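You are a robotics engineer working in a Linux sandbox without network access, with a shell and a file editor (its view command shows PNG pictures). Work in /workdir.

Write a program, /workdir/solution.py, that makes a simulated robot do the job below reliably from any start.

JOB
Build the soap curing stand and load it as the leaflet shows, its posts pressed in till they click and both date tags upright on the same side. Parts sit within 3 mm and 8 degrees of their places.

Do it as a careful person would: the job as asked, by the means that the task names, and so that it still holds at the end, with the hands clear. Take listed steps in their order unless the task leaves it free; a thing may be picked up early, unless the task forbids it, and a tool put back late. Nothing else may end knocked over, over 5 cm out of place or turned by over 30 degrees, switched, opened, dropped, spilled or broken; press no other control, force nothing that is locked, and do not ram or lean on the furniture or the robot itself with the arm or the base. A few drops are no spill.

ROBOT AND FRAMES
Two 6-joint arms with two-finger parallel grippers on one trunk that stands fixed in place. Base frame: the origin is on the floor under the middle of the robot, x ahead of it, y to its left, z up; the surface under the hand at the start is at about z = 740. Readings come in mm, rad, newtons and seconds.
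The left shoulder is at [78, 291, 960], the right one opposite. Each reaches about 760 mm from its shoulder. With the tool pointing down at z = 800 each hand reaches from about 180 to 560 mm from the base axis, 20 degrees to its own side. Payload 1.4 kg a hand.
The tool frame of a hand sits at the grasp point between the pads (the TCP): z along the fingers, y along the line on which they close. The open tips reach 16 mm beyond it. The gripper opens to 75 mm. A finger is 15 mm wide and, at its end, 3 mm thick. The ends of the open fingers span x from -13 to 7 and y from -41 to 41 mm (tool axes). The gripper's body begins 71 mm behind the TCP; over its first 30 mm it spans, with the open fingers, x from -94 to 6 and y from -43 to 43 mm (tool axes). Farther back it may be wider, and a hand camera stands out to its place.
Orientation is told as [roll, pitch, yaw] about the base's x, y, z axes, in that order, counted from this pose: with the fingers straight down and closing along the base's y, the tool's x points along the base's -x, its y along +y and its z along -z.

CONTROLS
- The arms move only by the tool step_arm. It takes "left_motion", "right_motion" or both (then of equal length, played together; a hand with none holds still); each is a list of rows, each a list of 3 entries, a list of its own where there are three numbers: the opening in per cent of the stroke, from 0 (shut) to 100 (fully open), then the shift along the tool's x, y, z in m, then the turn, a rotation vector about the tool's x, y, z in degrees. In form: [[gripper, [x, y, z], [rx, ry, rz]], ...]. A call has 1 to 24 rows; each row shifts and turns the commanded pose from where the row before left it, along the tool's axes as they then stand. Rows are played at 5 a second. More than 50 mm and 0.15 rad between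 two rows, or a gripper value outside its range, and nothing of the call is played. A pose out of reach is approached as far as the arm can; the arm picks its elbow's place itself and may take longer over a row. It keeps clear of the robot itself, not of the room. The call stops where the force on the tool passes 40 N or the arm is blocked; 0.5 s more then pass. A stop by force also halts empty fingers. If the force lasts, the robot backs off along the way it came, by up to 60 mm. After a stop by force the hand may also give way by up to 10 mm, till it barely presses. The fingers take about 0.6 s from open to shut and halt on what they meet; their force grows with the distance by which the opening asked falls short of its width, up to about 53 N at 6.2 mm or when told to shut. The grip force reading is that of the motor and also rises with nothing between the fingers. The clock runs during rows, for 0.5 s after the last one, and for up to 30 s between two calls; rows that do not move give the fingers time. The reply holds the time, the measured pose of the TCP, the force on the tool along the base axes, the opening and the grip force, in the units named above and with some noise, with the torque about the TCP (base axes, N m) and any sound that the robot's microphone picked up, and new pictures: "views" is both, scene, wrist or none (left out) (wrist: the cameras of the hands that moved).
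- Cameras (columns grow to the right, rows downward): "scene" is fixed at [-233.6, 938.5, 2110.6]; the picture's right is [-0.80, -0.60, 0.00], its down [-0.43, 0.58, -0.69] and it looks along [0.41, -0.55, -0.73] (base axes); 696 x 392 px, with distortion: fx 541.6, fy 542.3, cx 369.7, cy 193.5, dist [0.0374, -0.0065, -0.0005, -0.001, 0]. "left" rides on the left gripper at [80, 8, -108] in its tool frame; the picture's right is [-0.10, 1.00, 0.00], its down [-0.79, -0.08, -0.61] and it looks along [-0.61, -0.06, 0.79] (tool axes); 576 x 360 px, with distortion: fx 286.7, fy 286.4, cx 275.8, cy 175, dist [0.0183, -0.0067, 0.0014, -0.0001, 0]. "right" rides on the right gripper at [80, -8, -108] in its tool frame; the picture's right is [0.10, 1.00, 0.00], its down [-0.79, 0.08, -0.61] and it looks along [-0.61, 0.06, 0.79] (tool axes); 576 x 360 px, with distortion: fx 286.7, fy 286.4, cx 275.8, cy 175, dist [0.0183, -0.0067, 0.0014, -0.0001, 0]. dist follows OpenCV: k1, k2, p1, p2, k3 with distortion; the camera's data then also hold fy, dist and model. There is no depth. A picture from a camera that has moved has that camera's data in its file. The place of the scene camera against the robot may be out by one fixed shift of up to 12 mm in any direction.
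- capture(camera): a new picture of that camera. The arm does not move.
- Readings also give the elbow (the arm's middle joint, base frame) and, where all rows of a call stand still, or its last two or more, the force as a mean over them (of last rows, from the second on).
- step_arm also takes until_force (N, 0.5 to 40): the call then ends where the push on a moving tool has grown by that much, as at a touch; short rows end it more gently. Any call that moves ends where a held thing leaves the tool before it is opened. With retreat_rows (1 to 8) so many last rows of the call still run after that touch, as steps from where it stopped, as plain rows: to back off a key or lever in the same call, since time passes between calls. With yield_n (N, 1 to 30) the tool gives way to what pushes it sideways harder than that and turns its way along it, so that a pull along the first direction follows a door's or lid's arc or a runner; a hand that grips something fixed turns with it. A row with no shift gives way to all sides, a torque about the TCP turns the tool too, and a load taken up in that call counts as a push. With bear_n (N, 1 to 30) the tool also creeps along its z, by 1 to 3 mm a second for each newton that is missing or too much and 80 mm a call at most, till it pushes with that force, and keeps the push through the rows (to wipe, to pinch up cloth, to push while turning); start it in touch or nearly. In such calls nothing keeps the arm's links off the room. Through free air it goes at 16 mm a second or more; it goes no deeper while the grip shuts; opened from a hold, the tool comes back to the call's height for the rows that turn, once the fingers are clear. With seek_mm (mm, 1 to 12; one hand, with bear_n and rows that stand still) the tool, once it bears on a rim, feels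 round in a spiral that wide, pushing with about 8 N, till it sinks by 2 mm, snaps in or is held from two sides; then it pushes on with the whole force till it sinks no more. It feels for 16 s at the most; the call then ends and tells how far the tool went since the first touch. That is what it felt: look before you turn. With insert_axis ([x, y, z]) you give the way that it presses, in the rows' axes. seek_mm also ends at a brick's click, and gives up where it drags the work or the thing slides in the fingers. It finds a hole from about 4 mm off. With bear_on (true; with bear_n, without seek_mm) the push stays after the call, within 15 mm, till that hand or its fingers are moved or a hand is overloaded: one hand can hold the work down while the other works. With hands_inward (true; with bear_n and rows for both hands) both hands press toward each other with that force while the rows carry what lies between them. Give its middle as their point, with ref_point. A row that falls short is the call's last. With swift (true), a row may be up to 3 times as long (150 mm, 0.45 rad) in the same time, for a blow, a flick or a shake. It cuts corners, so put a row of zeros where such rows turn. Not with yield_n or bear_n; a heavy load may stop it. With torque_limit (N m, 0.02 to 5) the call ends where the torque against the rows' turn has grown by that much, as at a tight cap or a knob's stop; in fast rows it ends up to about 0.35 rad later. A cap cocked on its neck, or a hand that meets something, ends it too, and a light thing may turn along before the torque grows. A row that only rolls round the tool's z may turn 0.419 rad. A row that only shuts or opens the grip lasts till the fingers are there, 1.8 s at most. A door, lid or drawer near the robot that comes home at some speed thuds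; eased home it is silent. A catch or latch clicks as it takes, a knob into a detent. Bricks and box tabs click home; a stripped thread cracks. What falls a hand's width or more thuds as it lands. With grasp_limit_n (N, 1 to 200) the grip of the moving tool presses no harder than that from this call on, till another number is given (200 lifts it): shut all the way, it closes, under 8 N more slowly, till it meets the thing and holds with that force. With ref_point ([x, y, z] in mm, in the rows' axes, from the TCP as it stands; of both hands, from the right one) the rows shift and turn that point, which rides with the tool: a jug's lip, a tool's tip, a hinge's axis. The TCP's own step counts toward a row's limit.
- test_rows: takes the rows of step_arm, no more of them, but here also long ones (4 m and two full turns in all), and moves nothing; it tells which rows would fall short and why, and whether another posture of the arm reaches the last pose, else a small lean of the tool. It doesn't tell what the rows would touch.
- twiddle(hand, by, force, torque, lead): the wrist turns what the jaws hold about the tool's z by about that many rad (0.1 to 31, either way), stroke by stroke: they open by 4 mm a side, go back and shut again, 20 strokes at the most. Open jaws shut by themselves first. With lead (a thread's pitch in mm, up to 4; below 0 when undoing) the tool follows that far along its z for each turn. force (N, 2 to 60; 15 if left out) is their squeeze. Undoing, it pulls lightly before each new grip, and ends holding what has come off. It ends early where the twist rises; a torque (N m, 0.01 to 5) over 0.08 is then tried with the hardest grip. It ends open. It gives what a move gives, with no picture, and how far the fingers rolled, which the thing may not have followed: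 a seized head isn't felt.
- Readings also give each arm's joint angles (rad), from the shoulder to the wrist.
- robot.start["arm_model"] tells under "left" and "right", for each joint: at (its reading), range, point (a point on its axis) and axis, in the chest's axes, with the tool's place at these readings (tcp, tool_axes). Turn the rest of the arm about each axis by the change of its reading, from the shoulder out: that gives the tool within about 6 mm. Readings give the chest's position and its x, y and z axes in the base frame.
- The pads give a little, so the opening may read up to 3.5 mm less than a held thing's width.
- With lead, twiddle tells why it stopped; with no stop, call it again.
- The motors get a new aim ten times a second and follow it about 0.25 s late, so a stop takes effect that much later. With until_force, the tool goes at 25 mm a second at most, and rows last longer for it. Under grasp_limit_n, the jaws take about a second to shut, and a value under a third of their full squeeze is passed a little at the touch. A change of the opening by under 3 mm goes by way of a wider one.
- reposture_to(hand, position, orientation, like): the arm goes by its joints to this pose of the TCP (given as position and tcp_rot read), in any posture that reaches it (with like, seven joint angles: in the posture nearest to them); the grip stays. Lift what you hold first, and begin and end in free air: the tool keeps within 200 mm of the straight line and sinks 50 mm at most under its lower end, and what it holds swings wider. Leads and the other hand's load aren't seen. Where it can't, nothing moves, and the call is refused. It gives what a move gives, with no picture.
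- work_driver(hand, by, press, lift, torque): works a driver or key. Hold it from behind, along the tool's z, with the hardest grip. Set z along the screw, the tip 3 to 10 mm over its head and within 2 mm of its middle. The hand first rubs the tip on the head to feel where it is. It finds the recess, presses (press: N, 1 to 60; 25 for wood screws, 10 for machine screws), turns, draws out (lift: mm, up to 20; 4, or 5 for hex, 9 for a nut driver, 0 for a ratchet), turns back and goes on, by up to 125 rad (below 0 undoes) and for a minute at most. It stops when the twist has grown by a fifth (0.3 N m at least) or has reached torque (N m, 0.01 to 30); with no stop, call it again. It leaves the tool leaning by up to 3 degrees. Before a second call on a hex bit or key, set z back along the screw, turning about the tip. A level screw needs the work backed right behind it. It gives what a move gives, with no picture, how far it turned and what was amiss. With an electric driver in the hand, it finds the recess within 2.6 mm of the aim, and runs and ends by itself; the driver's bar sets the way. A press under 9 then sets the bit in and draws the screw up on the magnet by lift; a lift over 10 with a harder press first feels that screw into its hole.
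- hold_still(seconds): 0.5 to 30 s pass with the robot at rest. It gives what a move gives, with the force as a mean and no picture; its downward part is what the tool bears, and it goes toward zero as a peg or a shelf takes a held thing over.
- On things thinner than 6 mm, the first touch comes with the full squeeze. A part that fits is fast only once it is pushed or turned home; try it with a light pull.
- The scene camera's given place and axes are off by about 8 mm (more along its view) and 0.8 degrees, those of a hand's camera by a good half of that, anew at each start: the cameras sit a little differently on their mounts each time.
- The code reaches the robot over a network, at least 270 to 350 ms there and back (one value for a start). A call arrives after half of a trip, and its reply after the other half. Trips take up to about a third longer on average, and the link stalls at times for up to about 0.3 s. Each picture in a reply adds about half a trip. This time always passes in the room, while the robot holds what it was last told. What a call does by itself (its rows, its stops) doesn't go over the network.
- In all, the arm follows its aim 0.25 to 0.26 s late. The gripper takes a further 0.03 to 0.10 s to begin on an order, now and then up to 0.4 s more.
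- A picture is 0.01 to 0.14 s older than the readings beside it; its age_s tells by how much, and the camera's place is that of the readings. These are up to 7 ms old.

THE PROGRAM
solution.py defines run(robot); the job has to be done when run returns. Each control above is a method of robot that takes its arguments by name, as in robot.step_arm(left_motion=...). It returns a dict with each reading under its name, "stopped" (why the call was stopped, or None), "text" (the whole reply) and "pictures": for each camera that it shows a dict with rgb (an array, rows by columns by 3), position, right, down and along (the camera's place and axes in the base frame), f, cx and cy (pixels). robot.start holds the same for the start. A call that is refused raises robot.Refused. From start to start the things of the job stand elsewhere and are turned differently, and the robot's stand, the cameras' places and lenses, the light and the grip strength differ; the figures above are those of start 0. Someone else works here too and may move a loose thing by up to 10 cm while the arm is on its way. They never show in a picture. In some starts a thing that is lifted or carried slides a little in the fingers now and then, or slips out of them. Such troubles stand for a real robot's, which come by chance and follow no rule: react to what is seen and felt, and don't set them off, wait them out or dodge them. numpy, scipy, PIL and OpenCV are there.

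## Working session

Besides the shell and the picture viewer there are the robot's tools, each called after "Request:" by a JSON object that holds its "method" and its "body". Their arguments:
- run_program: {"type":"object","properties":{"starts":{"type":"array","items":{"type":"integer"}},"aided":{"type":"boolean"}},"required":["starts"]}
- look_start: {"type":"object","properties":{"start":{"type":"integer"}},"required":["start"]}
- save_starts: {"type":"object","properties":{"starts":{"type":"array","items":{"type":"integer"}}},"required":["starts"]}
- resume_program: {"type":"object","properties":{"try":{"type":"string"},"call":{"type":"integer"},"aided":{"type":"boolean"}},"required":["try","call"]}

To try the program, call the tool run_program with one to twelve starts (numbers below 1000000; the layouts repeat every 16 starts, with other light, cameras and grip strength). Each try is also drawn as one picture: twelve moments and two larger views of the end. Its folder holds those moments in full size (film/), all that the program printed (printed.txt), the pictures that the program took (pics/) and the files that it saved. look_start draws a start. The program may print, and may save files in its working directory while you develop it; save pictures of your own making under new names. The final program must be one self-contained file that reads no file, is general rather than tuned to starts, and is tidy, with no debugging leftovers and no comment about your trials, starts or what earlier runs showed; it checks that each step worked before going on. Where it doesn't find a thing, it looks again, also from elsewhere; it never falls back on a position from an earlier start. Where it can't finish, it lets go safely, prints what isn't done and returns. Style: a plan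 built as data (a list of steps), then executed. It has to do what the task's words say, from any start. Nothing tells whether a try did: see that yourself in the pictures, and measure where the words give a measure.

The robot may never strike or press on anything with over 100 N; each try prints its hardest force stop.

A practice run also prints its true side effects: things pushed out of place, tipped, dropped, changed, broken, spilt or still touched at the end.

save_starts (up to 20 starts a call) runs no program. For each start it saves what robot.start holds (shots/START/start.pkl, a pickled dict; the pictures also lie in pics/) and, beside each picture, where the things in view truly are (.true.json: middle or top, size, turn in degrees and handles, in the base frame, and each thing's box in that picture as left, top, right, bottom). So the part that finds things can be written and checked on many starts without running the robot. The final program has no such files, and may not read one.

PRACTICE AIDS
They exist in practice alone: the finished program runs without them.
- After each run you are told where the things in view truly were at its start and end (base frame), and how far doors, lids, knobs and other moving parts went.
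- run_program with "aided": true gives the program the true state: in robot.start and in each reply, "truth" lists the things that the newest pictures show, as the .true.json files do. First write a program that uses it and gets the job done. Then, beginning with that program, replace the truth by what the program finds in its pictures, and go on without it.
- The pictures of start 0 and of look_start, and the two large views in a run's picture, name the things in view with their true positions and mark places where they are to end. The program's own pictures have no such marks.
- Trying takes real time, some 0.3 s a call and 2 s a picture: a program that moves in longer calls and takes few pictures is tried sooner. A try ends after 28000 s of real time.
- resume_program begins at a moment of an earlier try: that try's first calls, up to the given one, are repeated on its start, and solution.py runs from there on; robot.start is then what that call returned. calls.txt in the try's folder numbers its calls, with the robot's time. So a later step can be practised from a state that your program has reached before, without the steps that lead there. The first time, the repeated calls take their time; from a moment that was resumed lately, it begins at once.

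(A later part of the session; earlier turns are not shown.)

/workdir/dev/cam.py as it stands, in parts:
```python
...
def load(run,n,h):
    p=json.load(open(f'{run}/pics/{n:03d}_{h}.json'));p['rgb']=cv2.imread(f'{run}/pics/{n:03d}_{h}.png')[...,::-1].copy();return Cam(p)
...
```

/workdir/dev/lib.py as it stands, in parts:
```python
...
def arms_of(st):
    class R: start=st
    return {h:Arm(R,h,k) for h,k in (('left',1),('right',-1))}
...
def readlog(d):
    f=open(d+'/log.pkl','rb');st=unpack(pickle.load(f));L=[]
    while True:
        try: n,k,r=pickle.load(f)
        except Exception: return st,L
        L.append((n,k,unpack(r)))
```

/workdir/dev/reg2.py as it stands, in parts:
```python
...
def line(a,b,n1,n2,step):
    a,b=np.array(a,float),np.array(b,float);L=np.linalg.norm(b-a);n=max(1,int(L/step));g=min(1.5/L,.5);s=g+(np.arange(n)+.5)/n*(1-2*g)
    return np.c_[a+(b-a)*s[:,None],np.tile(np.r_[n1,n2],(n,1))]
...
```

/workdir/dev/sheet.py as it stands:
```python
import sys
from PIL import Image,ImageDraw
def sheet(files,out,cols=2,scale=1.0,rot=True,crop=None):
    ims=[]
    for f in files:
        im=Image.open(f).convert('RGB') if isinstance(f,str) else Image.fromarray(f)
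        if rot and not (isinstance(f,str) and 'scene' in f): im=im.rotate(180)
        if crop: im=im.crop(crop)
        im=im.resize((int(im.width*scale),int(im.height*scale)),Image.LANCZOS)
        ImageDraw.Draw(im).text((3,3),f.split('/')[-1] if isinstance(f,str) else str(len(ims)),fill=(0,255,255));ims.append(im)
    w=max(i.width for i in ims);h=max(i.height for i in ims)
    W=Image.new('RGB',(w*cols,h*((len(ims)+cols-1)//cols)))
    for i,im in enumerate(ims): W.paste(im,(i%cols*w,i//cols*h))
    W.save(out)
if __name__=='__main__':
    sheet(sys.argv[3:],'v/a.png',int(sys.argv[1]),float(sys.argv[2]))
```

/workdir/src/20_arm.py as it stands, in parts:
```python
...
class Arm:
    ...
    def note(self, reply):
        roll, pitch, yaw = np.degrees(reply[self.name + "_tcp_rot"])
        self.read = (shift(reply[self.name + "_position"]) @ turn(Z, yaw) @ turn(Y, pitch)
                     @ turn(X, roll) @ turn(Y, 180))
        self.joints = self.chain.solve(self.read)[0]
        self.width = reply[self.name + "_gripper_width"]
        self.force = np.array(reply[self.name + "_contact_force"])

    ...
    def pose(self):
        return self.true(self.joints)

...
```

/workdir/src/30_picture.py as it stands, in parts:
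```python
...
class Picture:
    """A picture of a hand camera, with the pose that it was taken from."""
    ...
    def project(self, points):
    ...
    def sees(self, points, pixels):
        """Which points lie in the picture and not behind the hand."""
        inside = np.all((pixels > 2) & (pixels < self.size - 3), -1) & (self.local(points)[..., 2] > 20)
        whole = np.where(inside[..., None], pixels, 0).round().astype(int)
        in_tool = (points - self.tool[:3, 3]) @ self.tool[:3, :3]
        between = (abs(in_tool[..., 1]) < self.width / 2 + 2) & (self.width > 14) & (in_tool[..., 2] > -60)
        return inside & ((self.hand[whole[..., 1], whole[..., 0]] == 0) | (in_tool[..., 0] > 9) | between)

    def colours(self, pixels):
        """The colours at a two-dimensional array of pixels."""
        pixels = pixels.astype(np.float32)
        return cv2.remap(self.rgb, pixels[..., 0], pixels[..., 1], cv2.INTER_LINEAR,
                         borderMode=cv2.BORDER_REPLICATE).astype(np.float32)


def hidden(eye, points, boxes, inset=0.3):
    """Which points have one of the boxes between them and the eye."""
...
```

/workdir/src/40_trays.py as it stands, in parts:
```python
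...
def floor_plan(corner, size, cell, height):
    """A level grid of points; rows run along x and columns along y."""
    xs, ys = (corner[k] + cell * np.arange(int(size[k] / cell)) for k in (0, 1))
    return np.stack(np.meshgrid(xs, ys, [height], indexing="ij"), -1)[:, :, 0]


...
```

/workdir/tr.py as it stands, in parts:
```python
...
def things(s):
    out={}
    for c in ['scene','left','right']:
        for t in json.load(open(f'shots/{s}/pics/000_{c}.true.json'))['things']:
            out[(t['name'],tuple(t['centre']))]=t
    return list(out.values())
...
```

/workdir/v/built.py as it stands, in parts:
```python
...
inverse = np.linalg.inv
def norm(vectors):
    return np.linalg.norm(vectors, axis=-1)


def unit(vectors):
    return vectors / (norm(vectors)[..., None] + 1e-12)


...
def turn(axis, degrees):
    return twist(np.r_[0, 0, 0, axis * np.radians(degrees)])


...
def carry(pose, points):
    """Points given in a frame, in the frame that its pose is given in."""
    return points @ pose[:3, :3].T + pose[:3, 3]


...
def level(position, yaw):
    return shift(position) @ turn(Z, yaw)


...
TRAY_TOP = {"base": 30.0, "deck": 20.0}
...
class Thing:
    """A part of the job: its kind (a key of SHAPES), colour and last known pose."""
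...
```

```bash
cd /workdir; cat tr.py mk.sh; cat dev/e4.py; cat runs/007_start5/log.txt | cut -c1-200 | head -40; ls runs/007_start5 runs/007_start5/pics; ls shots; ls shots/5 shots/5/pics
```

```text
import json,sys
def things(s):
    out={}
    for c in ['scene','left','right']:
        for t in json.load(open(f'shots/{s}/pics/000_{c}.true.json'))['things']:
            out[(t['name'],tuple(t['centre']))]=t
    return list(out.values())
if __name__=='__main__':
    for s in range(16):
        print('--',s)
        T=things(s)
        for t in sorted(T,key=lambda t:t['name']):
            print('  ',t['name'].replace('fresh ','').replace(' soap',''),[int(x) for x in t['centre']],int(t['yaw']),t['tilt'] or '',end=';')
        print()
(sed '/^if __name__/,$d' dev/kin.py; cat dev/head.py $@) > solution.py

def run(robot):
    R=Spy(robot);E=pickle.load(open('/workdir/v/err.pkl','rb'));s=int(os.getcwd().split('start')[-1])
    A={h:Arm(R,h,k) for h,k in (('left',1),('right',-1))}
    for h in A: A[h].error=E[s,h]
    def via(a,M):
        q0=a.joints;q1=a.solve(M)[0];n=int(abs(q1-q0).max()/.07)+1
        a.play([q0+(q1-q0)*(k+1)/n for k in range(n)])
    def up(M,z=940):
        M=M.copy();M[2,3]=z;return M
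    def settle(a,M):
        for k in range(4):
            a.slide(M,5);d=difference(M,a.pose);say('  settle',M[:3,:3]@d[:3],np.degrees(d[3:]))
            if norm(d[:3])<.5 and norm(d[3:])<.005: break
    def look(a,tag): say('LOOK',tag,R.n+1);R.capture(camera=a.name)
    def pick(a,M,op,sq,tag):
        say('PICK',tag);a.opening=op;via(a,up(M));settle(a,shift(55*Z)@M);look(a,'pre');settle(a,M);look(a,'open');a.grip(0,sq);a.play([None]*2);look(a,'shut');say('  moved',difference(M,a.pose)[:3])
        a.slide(shift(30*Z)@a.pose,5);a.slide(up(M));look(a,'held')
    def hover(a,M,h):
        via(a,up(M));a.slide(shift((h+10)*Z)@M);settle(a,shift(h*Z)@M);look(a,'hover')
    def where(a,M): d=difference(M,a.pose);say('  at',M[:3,:3]@d[:3],np.degrees(d[3:]))
    def down(a): return (a.read[:3,:3].T@(a.read[:3,:3]@a.pose[:3,:3].T@-Z)).tolist()
    def leave(a,op):
        a.grip(op);a.slide(shift(40*Z)@a.pose,8);look(a,'left');a.slide(up(a.pose))
    l,r=A['left'],A['right'];bx,by=486,-122
    try:
        l.opening=0;via(l,hand_pose((280,430,1000)))
        pick(r,hand_pose((386,-357,783),0,15),50,15,'charcoal')
        M=hand_pose((bx,by-78.6,746+18.5+37),0,15);hover(r,M,20)
        for z in (14,8,3,0,-3,-6):
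            r.slide(shift(z*Z)@M,3);where(r,M)
        leave(r,32)
        pick(r,hand_pose((488,-340,783),23,15),50,15,'clay')
        M=hand_pose((bx,by-36.05,746+18.5+37),0,15);hover(r,shift([1,2.5,0])@M,20)
        r.slide(shift([1,2.5,-2])@M,3,until_force=4);where(r,M);look(r,'touch')
        r.play([None],bear_n=8,seek_mm=5,insert_axis=down(r));where(r,M);look(r,'sought')
        leave(r,32)
        say('TAG');r.opening=0;via(r,hand_pose((360,-420,940),-90,0));r.slide(hand_pose((370,-440,850),-115,0,0));look(r,'back');r.slide(hand_pose((360,-420,940),-90,0))
        pick(r,hand_pose((298,-472,785),0,25),60,15,'blue')
        M=hand_pose((bx-36.1,by,746+20+39),0,25);hover(r,M,18)
        r.slide(shift(-2*Z)@M,3,until_force=3);where(r,M);look(r,'touch')
        r.play([None],bear_n=6,seek_mm=4,insert_axis=down(r));where(r,M);look(r,'sought')
        leave(r,46)
        via(r,hand_pose((280,-430,1000)))
        for a,py,hx,hy,lean in ((l,385,34,162.1,25),(l,333,-34,162.1,15),(r,229,34,-162.1,30),(r,281,-34,-162.1,30)):
            if a is r and py==229: l.opening=0;via(l,hand_pose((230,520,1000),40))
            P=np.array([bx-188,by+py,836.]);H=np.array([bx+hx,by+hy,746+18-13+88.])
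            M=hand_pose(P,heading(P-a.chain.shoulder)*.3,lean);pick(a,M,40,40,'post')
            M=hand_pose(H,heading(H-a.chain.shoulder),lean);hover(a,M,20)
            a.slide(shift(-2*Z)@M,3,until_force=5);where(a,M);look(a,'touch')
            if py in (385,229):
                a.play([None],bear_n=20,seek_mm=5,insert_axis=down(a));where(a,M)
            else:
                for f in (6,10,15,20):
                    a.play([None]*5,bear_n=f,insert_axis=down(a)) if 0 else a.slide(shift(-4*Z)@a.pose,2);where(a,M)
            look(a,'pressed');leave(a,35)
        pick(r,hand_pose((bx-140,by,795),0,20),30,50,'deck')
        M=hand_pose((bx,by,795+99),0,20);via(r,up(hand_pose((bx-140,by,795),0,20),950));via(r,up(M,950));settle(r,shift(25*Z)@M);look(r,'hover')
        r.slide(shift(-6*Z)@M,3,until_force=6);where(r,M);look(r,'touch')
        r.play([None],bear_n=10,seek_mm=5,insert_axis=down(r));where(r,M)
        r.grip(25);r.slide(shift(40*Z)@r.pose,8);look(r,'left');r.opening=0;r.slide(hand_pose((350,-122,950),0,20));look(r,'end')
    except Exception: say(traceback.format_exc())
    finally: R.save()
   #1 t3/3/0 l n11  [ 229.1  467.9 1020.3] F [1.5 0.2 0.4] w 0.0 44.3  
   #2 t6/7/0 r n11  [ 298.9 -150.  1007.9] F [-1.1 -0.9 -0.1] w 0.2 44.9  
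   #3 picture right
[(array([ 511.8, -139.4,  733. ]), np.float64(2.3195057894195146)), (array([ 371.9, -144.7,  746.7]), np.float64(2.1821762203868267))]
   #4 t9/13/1 r n5  [ 335.3 -231.5  986.5] F [-1.5 -1.2 -1.3] w 0.2 44.4  
   #5 picture right
0.2 [(np.float64(0.9), 268), (np.float64(0.89), 385)]
   #6 t13/18/1 r n12  [ 410.6 -349.6  927.7] F [-2.7  0.6  0. ] w 0.2 44.8  
   #7 picture right
0.0 [(np.float64(0.95), 213), (np.float64(0.87), 193)]
   #8 t17/24/2 r n12  [ 355.3 -174.3  910.3] F [ 2.3 -0.2  1.1] w 0.2 44.7  
   #9 picture right
0.0 [(np.float64(0.91), 387), (np.float64(0.93), 202)]
   #10 t22/30/2 r n15  [ 399.5 -111.7  947.1] F [-1.6 -0.2 -1.1] w 0.2 44.9  
   #11 picture right
0.30000000000000004 [(np.float64(0.93), 263), (np.float64(0.91), 271)]
skip
   #12 t27/36/2 r n17  [ 306.8 -221.9  935.8] F [ 1.2  0.3 -0.1] w 0.2 44.5  
   #13 picture right
0.0 [(np.float64(0.9), 320), (np.float64(0.93), 332)]
   #14 t31/41/2 r n9  [ 335. -386.  979.] F [ 2.1 -0.3  0.2] w 0.2 44.7  
   #15 picture right
0.4 [(np.float64(0.87), 365), (np.float64(0.87), 292)]
   #16 t34/45/3 r n9  [ 387.2 -268.   965.9] F [ 0.8 -0.3  0.9] w 0.2 44.7  
   #17 picture right
0.6000000000000001 [(np.float64(0.93), 264), (np.float64(0.92), 120)]
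   #18 t39/52/3 r n15  [ 404.3 -373.   960.9] F [-2.6  0.3 -1.1] w 0.2 44.6  
   #19 picture right
0.5 [(np.float64(0.91), 141), (np.float64(0.89), 393)]
   #20 t44/59/3 r n18  [ 354.7 -282.3  982.6] F [2.6 0.4 0. ] w 0.2 44.4  
   #21 picture right
0.30000000000000004 [(np.float64(0.92), 163), (np.float64(0.91), 89)]
   #22 t47/64/4 r n8  [ 295.2 -388.7 1008.4] F [-0.9  0.3  0.8] w 0.2 44.0  
   #23 t51/68/4 l n14  [331.8  62.2 974.3] F [-2.3  2.7 -2.6] w 0.0 43.9  
   #24 picture left
0.30000000000000004 [(np.float64(0.9), 243), (np.float64(0.92), 370)]
   #25 t55/75/4 l n12  [417.6 108.5 929.7] F [ 1.3 -1.5  0.7] w 0.0 44.5  
   #26 picture left
0.0 [(np.float64(0.96), 191), (np.float64(0.87), 192)]
   #27 t59/81/5 l n11  [350.1 -74.7 917.8] F [ 1.9 -3.3  1. ] w 0.0 44.3  
runs/007_start5:
cal.pkl
calls.txt
film
film.png
log.pkl
log.txt
pics
printed.txt
solution.py

runs/007_start5/pics:
000_left.json
000_left.png
000_right.json
000_right.png
000_scene.json
000_scene.png
004_right.json
004_right.png
006_right.json
006_right.png
009_right.json
009_right.png
011_right.json
011_right.png
014_right.json
014_right.png
016_right.json
016_right.png
019_right.json
019_right.png
022_right.json
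022_right.png
024_right.json
024_right.png
027_right.json
027_right.png
031_left.json
031_left.png
033_left.json
033_left.png
036_left.json
036_left.png
038_left.json
038_left.png
041_left.json
041_left.png
044_left.json
044_left.png
046_left.json
046_left.png
049_left.json
049_left.png
052_left.json
052_left.png
0
1
10
11
12
13
14
15
2
3
4
5
6
7
8
9
shots/5:
pics
start.pkl

shots/5/pics:
000_left.json
000_left.png
000_left.true.json
000_right.json
000_right.png
000_right.true.json
000_scene.json
000_scene.png
000_scene.true.json
```

View /workdir/start0/pics/000_scene.png

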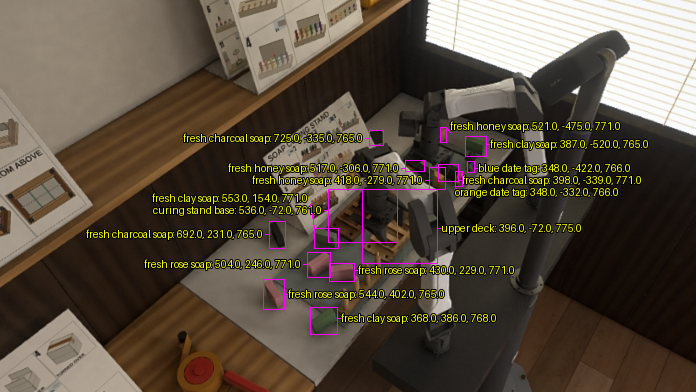

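```bash
cd /workdir; cat >> dev/lib.py <<'EOF'
def survey_of(s):
    d='/workdir/runs/007_start%d'%s;st,L=readlog(d);A=arms_of(st);E,T=pickle.load(open(d+'/cal.pkl','rb'))
    A['right'].error,A['left'].error=E;P=[]
    for n,k,r in L:
        if n=='capture': P.append(Picture(r['pictures'][k['camera']],A[k['camera']]))
        else:
            for a in A.values(): a.note(r)
    return A,P,[Thing('base','wood',T[0]),Thing('deck','wood',T[1])],st
EOF
cat > dev/t1.py <<'EOF'
from lib import *
s=int(sys.argv[1]);A,P,T,st=survey_of(s);print(len(P))
sheet([p.rgb for p in P],'v/a.png',4,0.8)
EOF
python dev/t1.py 5; python tr.py | sed -n 1,32p | cut -c1-900; cat shots/5/pics/000_right.true.json | head -c 1500
```

```text
19
-- 0
   blue date tag [348, -422, 766] -90 ;   curing stand base [536, -72, 761] -90 ;   charcoal [398, -339, 771] 89 ;   charcoal [725, -335, 765] 139 ;   charcoal [692, 231, 765] 63 ;   clay [553, 154, 771] 106 ;   clay [368, 386, 768] -18 6;   clay [387, -520, 765] -85 ;   honey [517, -306, 771] 156 ;   honey [521, -475, 771] 178 ;   honey [418, -279, 771] -98 ;   rose [430, 229, 771] 135 ;   rose [544, 402, 765] 72 ;   rose [504, 246, 771] 168 ;   orange date tag [348, -332, 766] -90 ;   upper deck [396, -72, 775] -90 ;
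-- 1
   blue date tag [398, -372, 766] -90 ;   curing stand base [586, -22, 761] -90 ;   charcoal [562, -520, 765] 25 ;   charcoal [737, -332, 765] 165 ;   charcoal [351, 231, 765] 1 ;   clay [568, 389, 771] -37 ;   clay [537, 275, 771] -14 ;   clay [621, -434, 771] 0 ;   honey [544, -393, 771] 152 ;   honey [433, -431, 771] -76 ;   honey [613, -253, 771] -161 ;   rose [614, 304, 771] -98 ;   rose [465, 470, 765] -64 ;   rose [455, 217, 771] -23 ;   orange date tag [398, -282, 766] -90 ;   upper deck [446, -22, 775] -90 ;
-- 2
   blue date tag [348, -572, 766] -90 ;   curing stand base [536, -222, 761] -90 ;   charcoal [481, -523, 771] 3 ;   charcoal [683, -514, 765] -9 ;   charcoal [497, 140, 771] -147 ;   clay [641, 50, 751] 160 90;   clay [320, -74, 771] -176 ;   clay [628, -638, 751] -116 90;   honey [324, -671, 769] 16 7;   honey [477, -691, 765] -67 ;   honey [483, -449, 771] 61 ;   rose [623, 177, 751] -70 90;   rose [435, 14, 771] 149 ;   rose [556, 278, 765] 120 ;   orange date tag [348, -482, 766] -90 ;   upper deck [396, -222, 775] -90 ;
-- 3
   blue date tag [348, -422, 766] -90 ;   curing stand base [552, -77, 761] 89 ;   charcoal [377, -385, 771] -3 ;   charcoal [568, -501, 771] 104 ;   charcoal [411, 379, 769] 40 7;   clay [552, 233, 771] 72 ;   clay [436, 225, 771] -90 ;   clay [296, -281, 765] -178 ;   honey [397, -475, 771] 80 ;   honey [463, -403, 771] 28 ;   honey [616, -321, 769] -69 7;   rose [432, 161, 771] 22 ;   rose [463, 292, 771] -33 ;   rose [575, 434, 765] -141 ;   orange date tag [348, -332, 766] -90 ;   upper deck [420, -119, 775] -92 ;
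-- 4
   blue date tag [398, -472, 766] -90 ;   curing stand base [586, -122, 761] -90 ;   charcoal [408, -569, 765] -90 ;   charcoal [486, -357, 771] -90 ;   charcoal [718, 162, 765] 14 ;   clay [534, 156, 771] -60 ;   clay [465, 393, 765] 15 ;   clay [469, -411, 771] -123 ;   honey [555, -510, 771] 176 ;   honey [635, -477, 771] -42 ;   honey [634, -404, 771] -98 ;   rose [588, 332, 769] 3 6;   rose [616, 135, 771] 29 ;   rose [540, 348, 765] -31 ;   orange date tag [398, -382, 766] -90 ;   upper deck [446, -122, 775] -90 ;
-- 5
   blue date tag [348, -472, 766] -90 ;   curing stand base [536, -122, 761] -90 ;   charcoal [418, -448, 771] 70 ;   charcoal [436, -357, 771] -90 ;   charcoal [415, 174, 771] -73 ;   clay [535, 167, 771] 97 ;   clay [474, 300, 771] 85 ;   clay [463, -532, 771] -64 ;   honey [300, -526, 765] 174 ;   honey [563, -441, 771] 97 ;   honey [553, -524, 771] 62 ;   rose [493, 233, 771] 72 ;   rose [434, 394, 765] 86 ;   rose [630, 329, 751] 5 90;   orange date tag [348, -382, 766] -90 ;   upper deck [396, -122, 775] -90 ;
-- 6
   blue date tag [298, -522, 766] -90 ;   curing stand base [486, -172, 761] -90 ;   charcoal [594, -469, 765] 80 ;   charcoal [332, -446, 771] 175 ;   charcoal [420, 245, 771] -76 ;   clay [445, 171, 771] 121 ;   clay [247, 66, 765] 180 ;   clay [378, -379, 771] -80 ;   honey [566, -546, 769] 127 7;   honey [500, -628, 769] -148 6;   honey [403, -457, 771] -97 ;   rose [585, 99, 751] 107 90;   rose [641, 149, 765] 165 ;   rose [358, 52, 771] 81 ;   orange date tag [298, -432, 766] -90 ;   upper deck [346, -172, 775] -90 ;
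-- 7
   blue date tag [298, -472, 766] -90 ;   curing stand base [486, -122, 761] -90 ;   charcoal [519, -590, 765] 53 ;   charcoal [386, -357, 771] -90 ;   charcoal [500, 220, 771] -72 ;   clay [419, 292, 771] 170 ;   clay [345, 399, 765] -153 ;   clay [488, -340, 771] -67 ;   honey [564, -410, 769] 67 7;   honey [473, -469, 771] -59 ;   honey [318, -544, 771] 94 ;   rose [497, 289, 771] 70 ;   rose [624, 253, 765] -62 ;   rose [565, 146, 765] 3 ;   orange date tag [298, -382, 766] -90 ;   upper deck [346, -122, 775] -90 ;
-- 8
   blue date tag [398, -472, 766] -90 ;   curing stand base [586, -122, 761] -90 ;   charcoal [603, -382, 771] 102 ;   charcoal [484, -586, 751] -76 90;   charcoal [611, 114, 771] 81 ;   clay [613, 188, 771] -47 ;   clay [496, 415, 765] 110 ;   clay [486, -481, 771] -90 ;   honey [496, -429, 771] -66 ;   honey [623, -532, 771] 9 ;   honey [376, -563, 770] 126 11;   rose [703, 198, 765] -179 ;   rose [485, 242, 771] 106 ;   rose [581, 264, 771] -118 ;   orange date tag [398, -382, 766] -90 ;   upper deck [446, -122, 775] -90 ;
-- 9
   blue date tag [398, -422, 766] -90 ;   curing stand base [586, -72, 761] -90 ;   charcoal [503, -311, 771] -87 ;   charcoal [400, -538, 751] -80 90;   charcoal [668, 338, 769] -58 7;   clay [530, 352, 771] 7 ;   clay [592, 152, 771] 86 ;   clay [687, -484, 751] 9 90;   honey [527, -370, 771] -120 ;   honey [497, -511, 770] 28 9;   honey [662, -370, 769] 107 8;   rose [434, 450, 765] -72 ;   rose [603, 241, 771] -17 ;   rose [482, 200, 771] 132 ;   orange date tag [398, -332, 766] -90 ;   upper deck [436, -94, 775] 95 ;
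-- 10
   blue date tag [398, -372, 766] -90 ;   curing stand base [586, -22, 761] -90 ;   charcoal [513, -320, 771] 2 ;   charcoal [552, -418, 771] -85 ;   charcoal [613, 373, 771] 94 ;   clay [548, 345, 771] -1 ;   clay [475, 343, 771] 139 ;   clay [443, -287, 771] 174 ;   honey [734, -312, 765] 68 ;   honey [456, -517, 765] 43 ;   honey [661, -427, 765] -7 ;   rose [472, 437, 768] 14 6;   rose [625, 214, 771] -46 ;   rose [486, 213, 771] -90 ;   orange date tag [398, -282, 766] -90 ;   upper deck [446, -22, 775] -90 ;
-- 11
   blue date tag [298, -372, 766] -90 ;   curing stand base [486, -22, 761] -90 ;   charcoal [278, -474, 769] 146 7;   charcoal [533, -264, 771] 112 ;   charcoal [421, 424, 765] -92 ;   clay [485, 207, 771] 133 ;   clay [371, 333, 771] 104 ;   clay [354, -443, 771] 28 ;   honey [617, -463, 765] 30 ;   honey [372, -332, 771] 170 ;   honey [457, -361, 771] -40 ;   rose [514, 348, 771] -43 ;   rose [526, 427, 769] 127 8;   rose [314, 486, 765] 134 ;   orange date tag [298, -282, 766] -90 ;   upper deck [346, -22, 775] -90 ;
-- 12
   blue date tag [398, -522, 766] -90 ;   curing stand base [586, -172, 761] -90 ;   charcoal [477, -449, 771] 88 ;   charcoal [595, -507, 771] -126 ;   charcoal [498, 308, 765] 154 ;   clay [612, 54, 771] -82 ;   clay [422, 333, 765] -26 ;   clay [665, -439, 765] 174 ;   honey [383, -622, 765] -105 ;   honey [624, -639, 751] 100 90;   honey [591, -407, 771] -90 ;   rose [457, 123, 771] -40 ;   rose [544, 85, 771] -12 ;   rose [568, 332, 765] -151 ;   orange date tag [398, -432, 766] -90 ;   upper deck [446, -172, 775] -90 ;
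-- 13
   blue date tag [298, -422, 766] -90 ;   curing stand base [486, -72, 761] -90 ;   charcoal [434, -355, 771] -104 ;   charcoal [284, -517, 769] -49 9;   charcoal [545, 389, 751] -100 90;   clay [453, 167, 771] -119 ;   clay [603, 297, 765] -123 ;   clay [407, -458, 771] 60 ;   honey [495, -451, 771] 173 ;   honey [565, -484, 769] -79 7;   honey [671, -340, 765] 174 ;   rose [395, 430, 765] 173 ;   rose [552, 197, 770] 124 10;   rose [461, 365, 770] 20 9;   orange date tag [298, -332, 766] -90 ;   upper deck [346, -72, 775] -90 ;
-- 14
   blue date tag [298, -372, 766] -90 ;   curing stand base [486, -22, 761] -90 ;   charcoal [461, -470, 769] -163 7;   charcoal [612, -451, 765] -14 ;   charcoal [390, 413, 771] 22 10;   clay [555, 347, 770] 129 10;   clay [386, 275, 771] -90 ;   clay [405, -343, 771] -81 ;   honey [367, -491, 751] -107 90;   honey [665, -306, 765] 70 ;   honey [503, -361, 771] 155 ;   rose [452, 430, 769] 162 7;   rose [530, 255, 771] 177 ;   rose [427, 343, 771] -85 ;   orange date tag [298, -282, 766] -90 ;   upper deck [346, -22, 775] -90 ;
-- 15
   blue date tag [348, -572, 766] -90 ;   curing stand base [536, -222, 761] -90 ;   charcoal [702, -618, 765] -173 ;   charcoal [438, -507, 771] 44 ;   charcoal [559, 41, 771] 3 ;   clay [425, 62, 771] 94 ;   clay [591, 204, 771] 179 ;   clay [336, -671, 765] -86 ;   honey [517, -501, 771] -28 ;   honey [481, -593, 771] -150 ;   honey [398, -594, 771] -136 ;   rose [640, 67, 765] 68 ;   rose [466, 242, 751] -78 90;   rose [436, 13, 771] -90 ;   orange date tag [348, -482, 766] -90 ;   upper deck [397, -243, 775] 82 ;
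{"time_s": 0.0, "things": [{"name": "curing stand base", "centre": [536.0, -122.0, 761.0], "size": [356.0, 100.0, 30.0], "yaw": -90.0, "tilt": 0, "foot_top_z": [746.0, 776.0], "box": [387, 185, 580, 254]}, {"name": "upper deck", "centre": [396.0, -122.0, 775.0], "size": [356.0, 100.0, 58.0], "yaw": -90.0, "tilt": 0, "foot_top_z": [746.0, 804.0], "box": [394, 102, 579, 195]}, {"name": "fresh charcoal soap", "centre": [418.0, -448.0, 771.0], "size": [22.0, 70.0, 50.0], "yaw": 70.0, "tilt": 0, "foot_top_z": [746.0, 796.0], "box": [272, 120, 310, 186]}, {"name": "fresh clay soap", "centre": [535.0, 167.0, 771.0], "size": [22.0, 70.0, 50.0], "yaw": 97.0, "tilt": 0, "foot_top_z": [746.0, 796.0]}, {"name": "fresh charcoal soap", "centre": [436.0, -357.0, 771.0], "size": [22.0, 70.0, 50.0], "yaw": -90.0, "tilt": 0, "foot_top_z": [746.0, 796.0], "box": [342, 137, 376, 200]}, {"name": "fresh clay soap", "centre": [474.0, 300.0, 771.0], "size": [22.0, 70.0, 50.0], "yaw": 85.0, "tilt": 0, "foot_top_z": [746.0, 796.0]}, {"name": "fresh charcoal soap", "centre": [415.0, 174.0, 771.0], "size": [22.0, 70.0, 50.0], "yaw": -73.0, "tilt": 0, "foot_top_z": [746.0, 796.0]}, {"name": "fresh clay soap", "centre": [463.0, -532.0, 771.0], "size": [22.0, 70.0, 50.0], "yaw": -64.0, "tilt": 0, "foot_top_z": [746.0, 796.0], "box": [205, 143, 248, 204]}, {"name": "fresh rose soap", "centre": [493.0, 233.0, 771.0], "size": [22.0, 70.0, 50.0], "yaw": 72.0, "tilt": 0, "foot_top_z": [746.0, 796.0]}, {"name": 
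```

View /workdir/v/a.png

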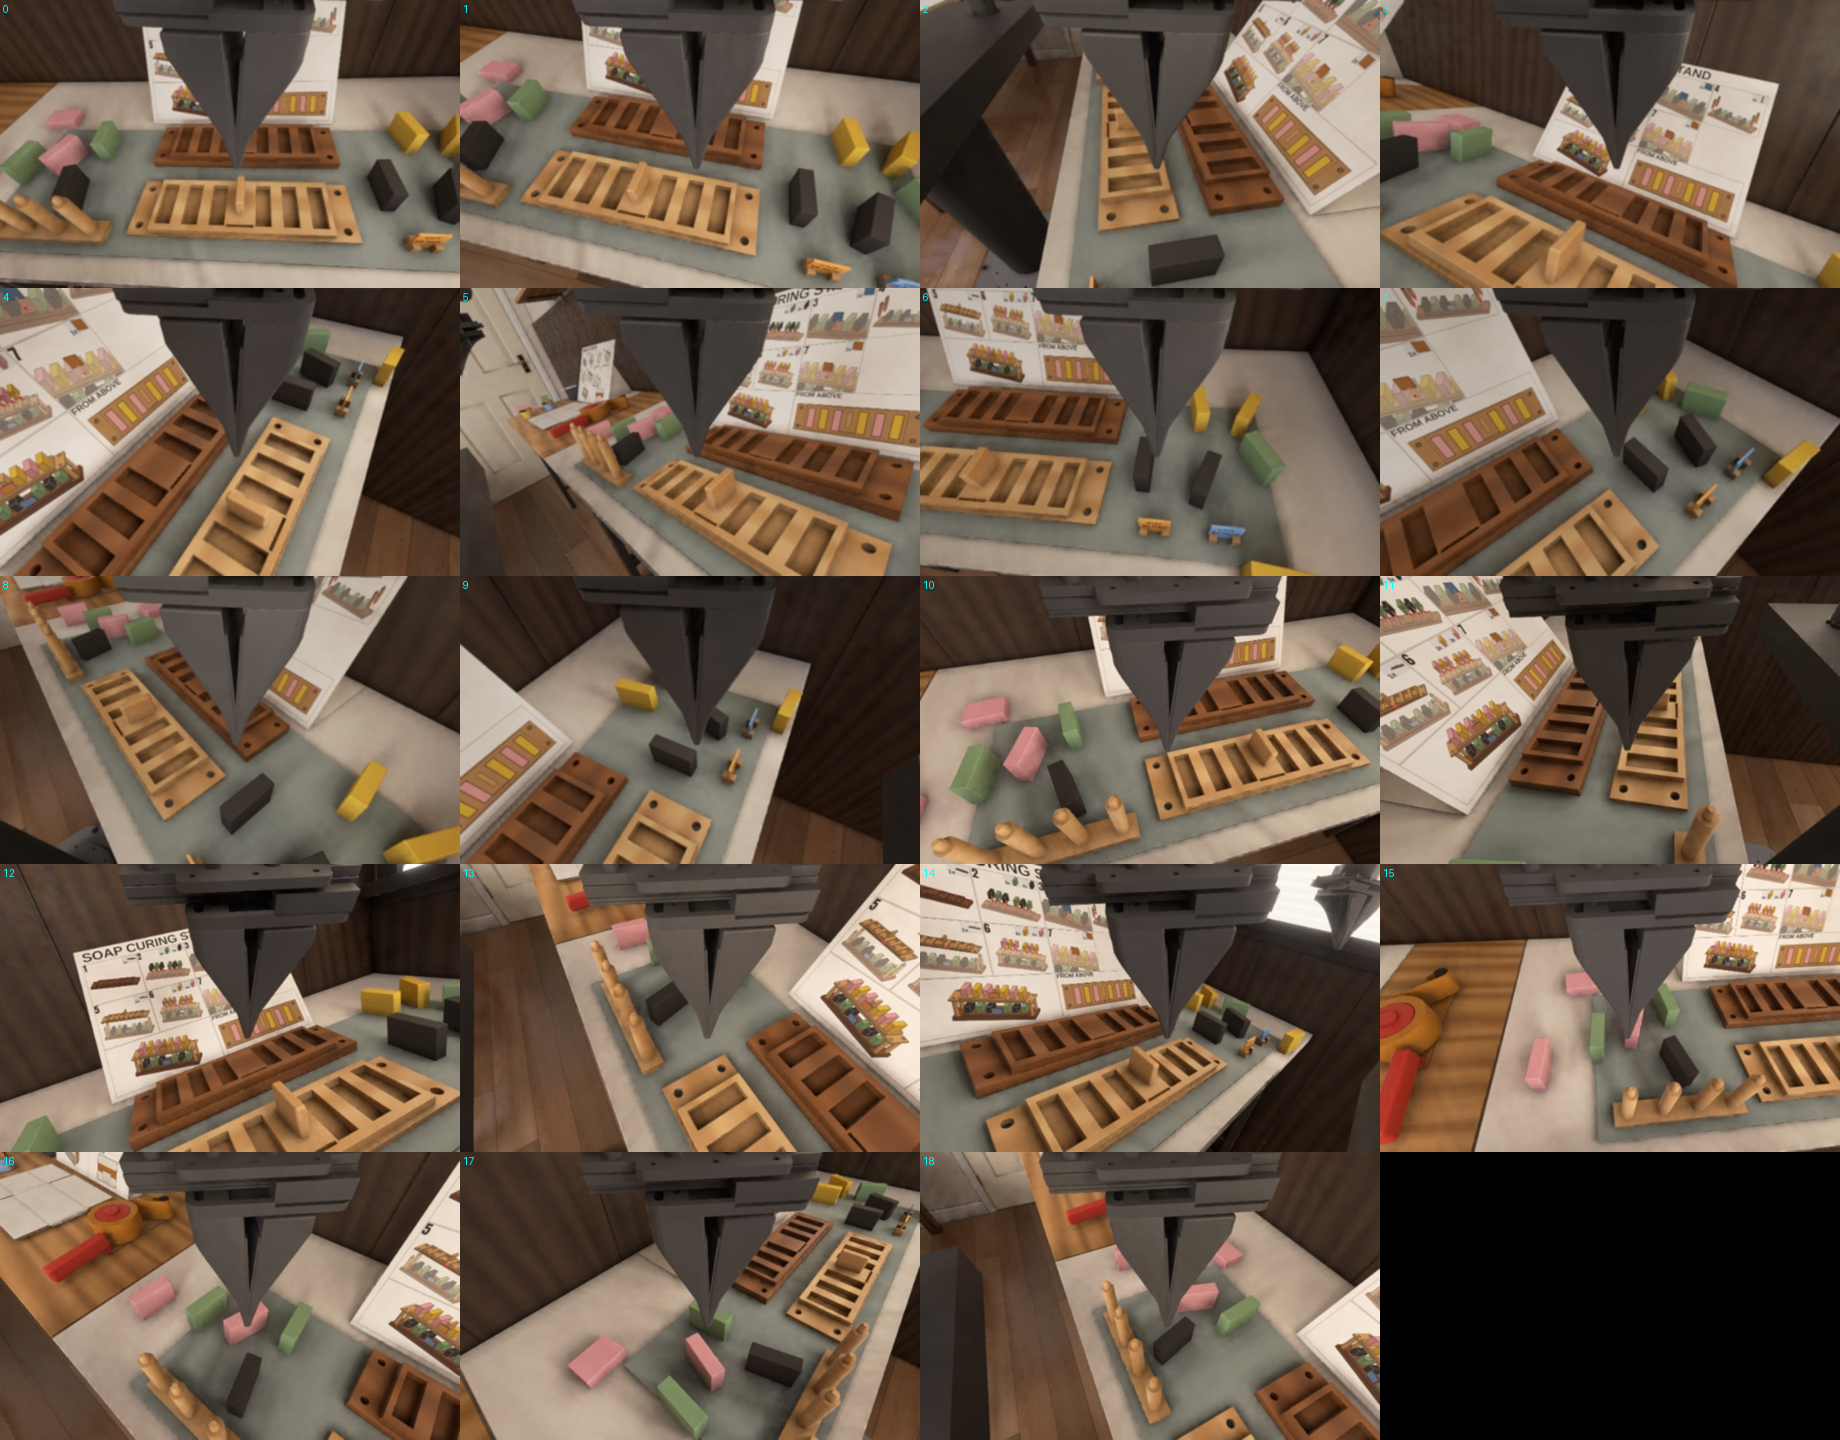

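```bash
cd /workdir; cat > dev/t2.py <<'EOF'
from lib import *
ims=[]
for s in map(int,sys.argv[1:]):
    A,P,T,st=survey_of(s);b=T[0].position
    G=floor_plan((b[0]-350,b[1]-700),(700,1400),2.0,743)
    C=[]
    for p in P:
        px=p.project(G);c=p.colours(px);c[~(p.sees(G,px)&(p.hand[px[...,1].clip(0,359).astype(int),px[...,0].clip(0,575).astype(int)]==0))]=np.nan;C.append(c)
    m=np.nan_to_num(np.nanmedian(C,0)).astype(np.uint8)
    for k in range(0,350,25): m[k,::4]=(0,255,255) if k!=175 else (255,0,0)
    for k in range(0,700,25): m[::4,k]=(0,255,255) if k!=350 else (255,0,0)
    ims.append(m);print(s,b)
sheet(ims,'v/a.png',2,1.3)
EOF
python dev/t2.py 2 5 6 8 9 13 14 15 2>/dev/null
```

```text
2 [ 535.09 -222.97  746.  ]
5 [ 535.26 -122.13  746.  ]
6 [ 484.16 -173.16  746.  ]
8 [ 585.49 -121.19  746.  ]
9 [583.73 -71.62 746.  ]
13 [483.15 -72.44 746.  ]
14 [482.99 -22.67 746.  ]
15 [ 534.75 -222.83  746.  ]
```

View /workdir/v/a.png

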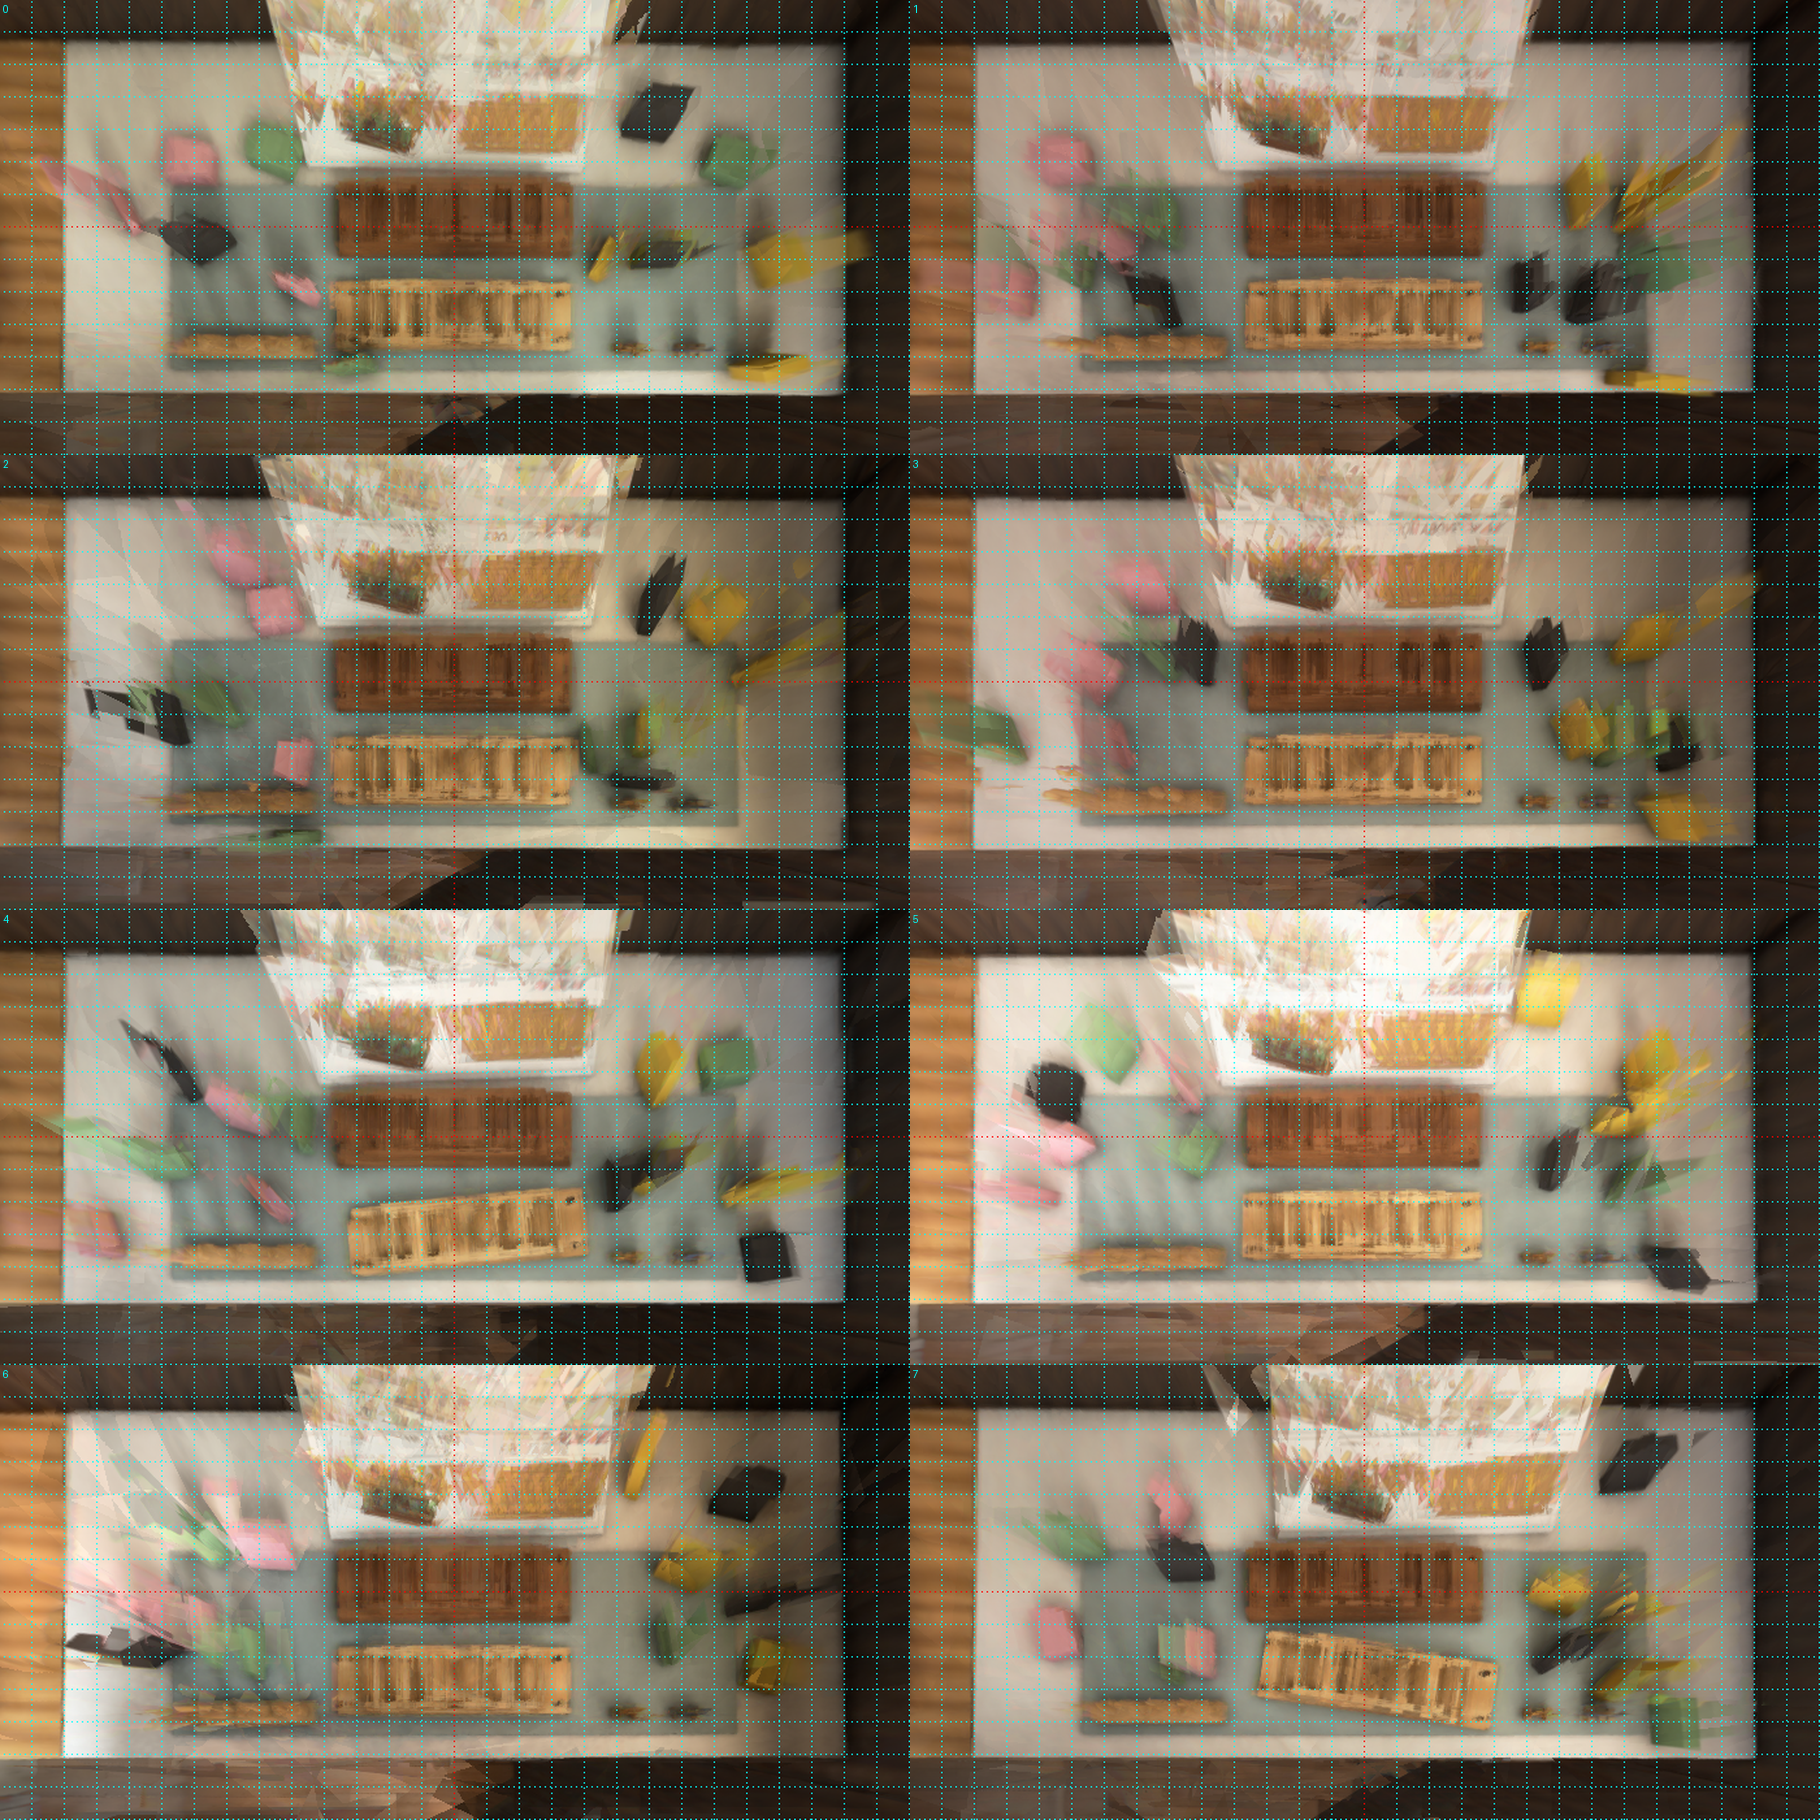

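```bash
cd /workdir; cat >> dev/lib.py <<'EOF'
sys.path.insert(0,'/workdir')
def truth_things(s):
    from tr import things
    os.chdir('/workdir');out=[]
    for t in things(s%16):
        n=t['name'].split()
        if n[-1]=='soap':
            M=level(t['centre'],t['yaw']-90)
            if t['tilt']==90: M=M@turn(X,90)
            x=Thing('soap',n[1],M);x.tilt=t['tilt'];out.append(x)
        if n[-1]=='tag': x=Thing('tag',n[0],level(t['centre'],0));x.tilt=0;out.append(x)
    b=[x for x in out if x.colour=='orange'][0].position+(188,260,0)
    for y in (229,281,333,385): x=Thing('post','wood',level((b[0]-188,b[1]+y,802),0));x.tilt=0;out.append(x)
    return out,b
EOF
cat > dev/t3.py <<'EOF'
from lib import *
D={}
col={'rose':(255,120,160),'honey':(255,220,0),'clay':(0,200,0),'charcoal':(0,0,0),'blue':(0,100,255),'orange':(255,100,0),'wood':(160,110,50),'mat':(0,200,200),'table':(170,170,170),'wall':(120,0,120),'base':(150,0,0),'deck':(220,180,140)}
for s in (2,3,5,6,8,9,12,13,14,15):
    A,P,T,st=survey_of(s);TT,b=truth_things(s)
    for p in P:
        eye=p.pose[:3,3]
        def add(c,pts,me=None):
            px=p.project(pts);ok=p.sees(pts,px)&(p.hand[px[...,1].clip(0,359).astype(int),px[...,0].clip(0,575).astype(int)]==0)&(norm(pts-eye)<520)
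            for o in TT+T:
                if o is not me: bk=inverse(o.pose);ok&=~hidden(carry(bk,eye),carry(bk,pts),o.shape.boxes,-4)
            if ok.any():
                for v in p.colours(px[ok][None])[0]: D.setdefault(c,[]).append(np.r_[v,s,p.arm.side])
        for t in TT:
            if t.tilt not in (0,90): continue
            c,h=t.shape.boxes[0]
            for n in np.vstack([np.eye(3),-np.eye(3)]):
                if t.kind!='soap' and n[0]==0: continue
                q=carry(t.pose,n*h+(t.kind=='tag')*Z*13)
                if unit(eye-q)@(t.pose[:3,:3]@n)>.35: add(t.colour,q[None],t)
        add('mat',np.array([(b[0]+x,b[1]+y,746) for x in (-130,-60,30) for y in (-400,-300,-210,210,300,400)]))
        add('table',np.array([(b[0]+x,b[1]+y,740) for x in (-200,-60,100,230) for y in (-560,-480,480,560)]))
        add('wall',np.array([(b[0]+285,b[1]+y,770) for y in (-560,-480,480,560)]+[(b[0]+x,b[1]-602,770) for x in (-200,0,200)]))
        for t in T: add(t.kind,carry(t.pose,np.array([(0,y,TRAY_TOP[t.kind]) for y in (-100,-57,57,100)])),t)
pickle.dump(D,open('v/col.pkl','wb'))
im=np.full((800,1700,3),255,np.uint8)
for k in range(-10,20):
    cv2.line(im,(int(300+k*40),0),(int(300+k*40),800),(220,220,220) if k else (0,0,0));cv2.line(im,(0,int(200+k*40)),(900,int(200+k*40)),(220,220,220) if k else (0,0,0))
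for c,v in D.items():
    v=np.array(v);L=np.log(v[:,:3]+6);u=L[:,0]-L[:,1];w=L[:,1]-L[:,2]
    print(c,len(v),'r-g',np.percentile(u,(2,50,98)),'g-b',np.percentile(w,(2,50,98)),'G',np.percentile(v[:,1],(2,50,98)))
    for a,b_,g in zip(u,w,L[:,1]):
        cv2.circle(im,(int(300+a*400),int(200+b_*400)),1,col[c],-1);cv2.circle(im,(int(1200+a*400),int(780-(g-2.5)*240)),1,col[c],-1)
sheet([im],'v/a.png',1,1,rot=False)
EOF
python dev/t3.py
```

```text
clay 287 r-g [-0.21 -0.13 -0.04] g-b [0.26 0.35 0.44] G [ 73.44 138.   195.  ]
rose 270 r-g [0.19 0.34 0.42] g-b [-0.06  0.03  0.09] G [ 70.   142.5  183.86]
honey 183 r-g [0.15 0.24 0.34] g-b [0.84 0.96 1.13] G [ 65.92 148.   209.72]
mat 794 r-g [-0.05  0.01  0.06] g-b [0.05 0.11 0.22] G [ 77.86 130.   189.  ]
base 376 r-g [0.34 0.42 0.47] g-b [0.34 0.42 0.5 ] G [ 64.   80.5 113.5]
deck 443 r-g [0.15 0.24 0.33] g-b [0.33 0.42 0.5 ] G [124.84 162.   207.16]
charcoal 243 r-g [0.06 0.12 0.21] g-b [0.04 0.12 0.23] G [23.84 48.   80.16]
table 190 r-g [0.02 0.08 0.19] g-b [0.04 0.1  0.27] G [ 78.34 166.   227.66]
wall 22 r-g [0.18 0.23 0.32] g-b [0.13 0.21 0.28] G [26.42 34.   69.12]
orange 3 r-g [0.29 0.33 0.48] g-b [0.52 0.66 0.87] G [ 71.36 128.   155.84]
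wood 6 r-g [0.19 0.26 0.28] g-b [0.31 0.38 0.45] G [151.2 160.  180.6]
blue 1 r-g [-0.25 -0.25 -0.25] g-b [-0.19 -0.19 -0.19] G [141. 141. 141.]
```

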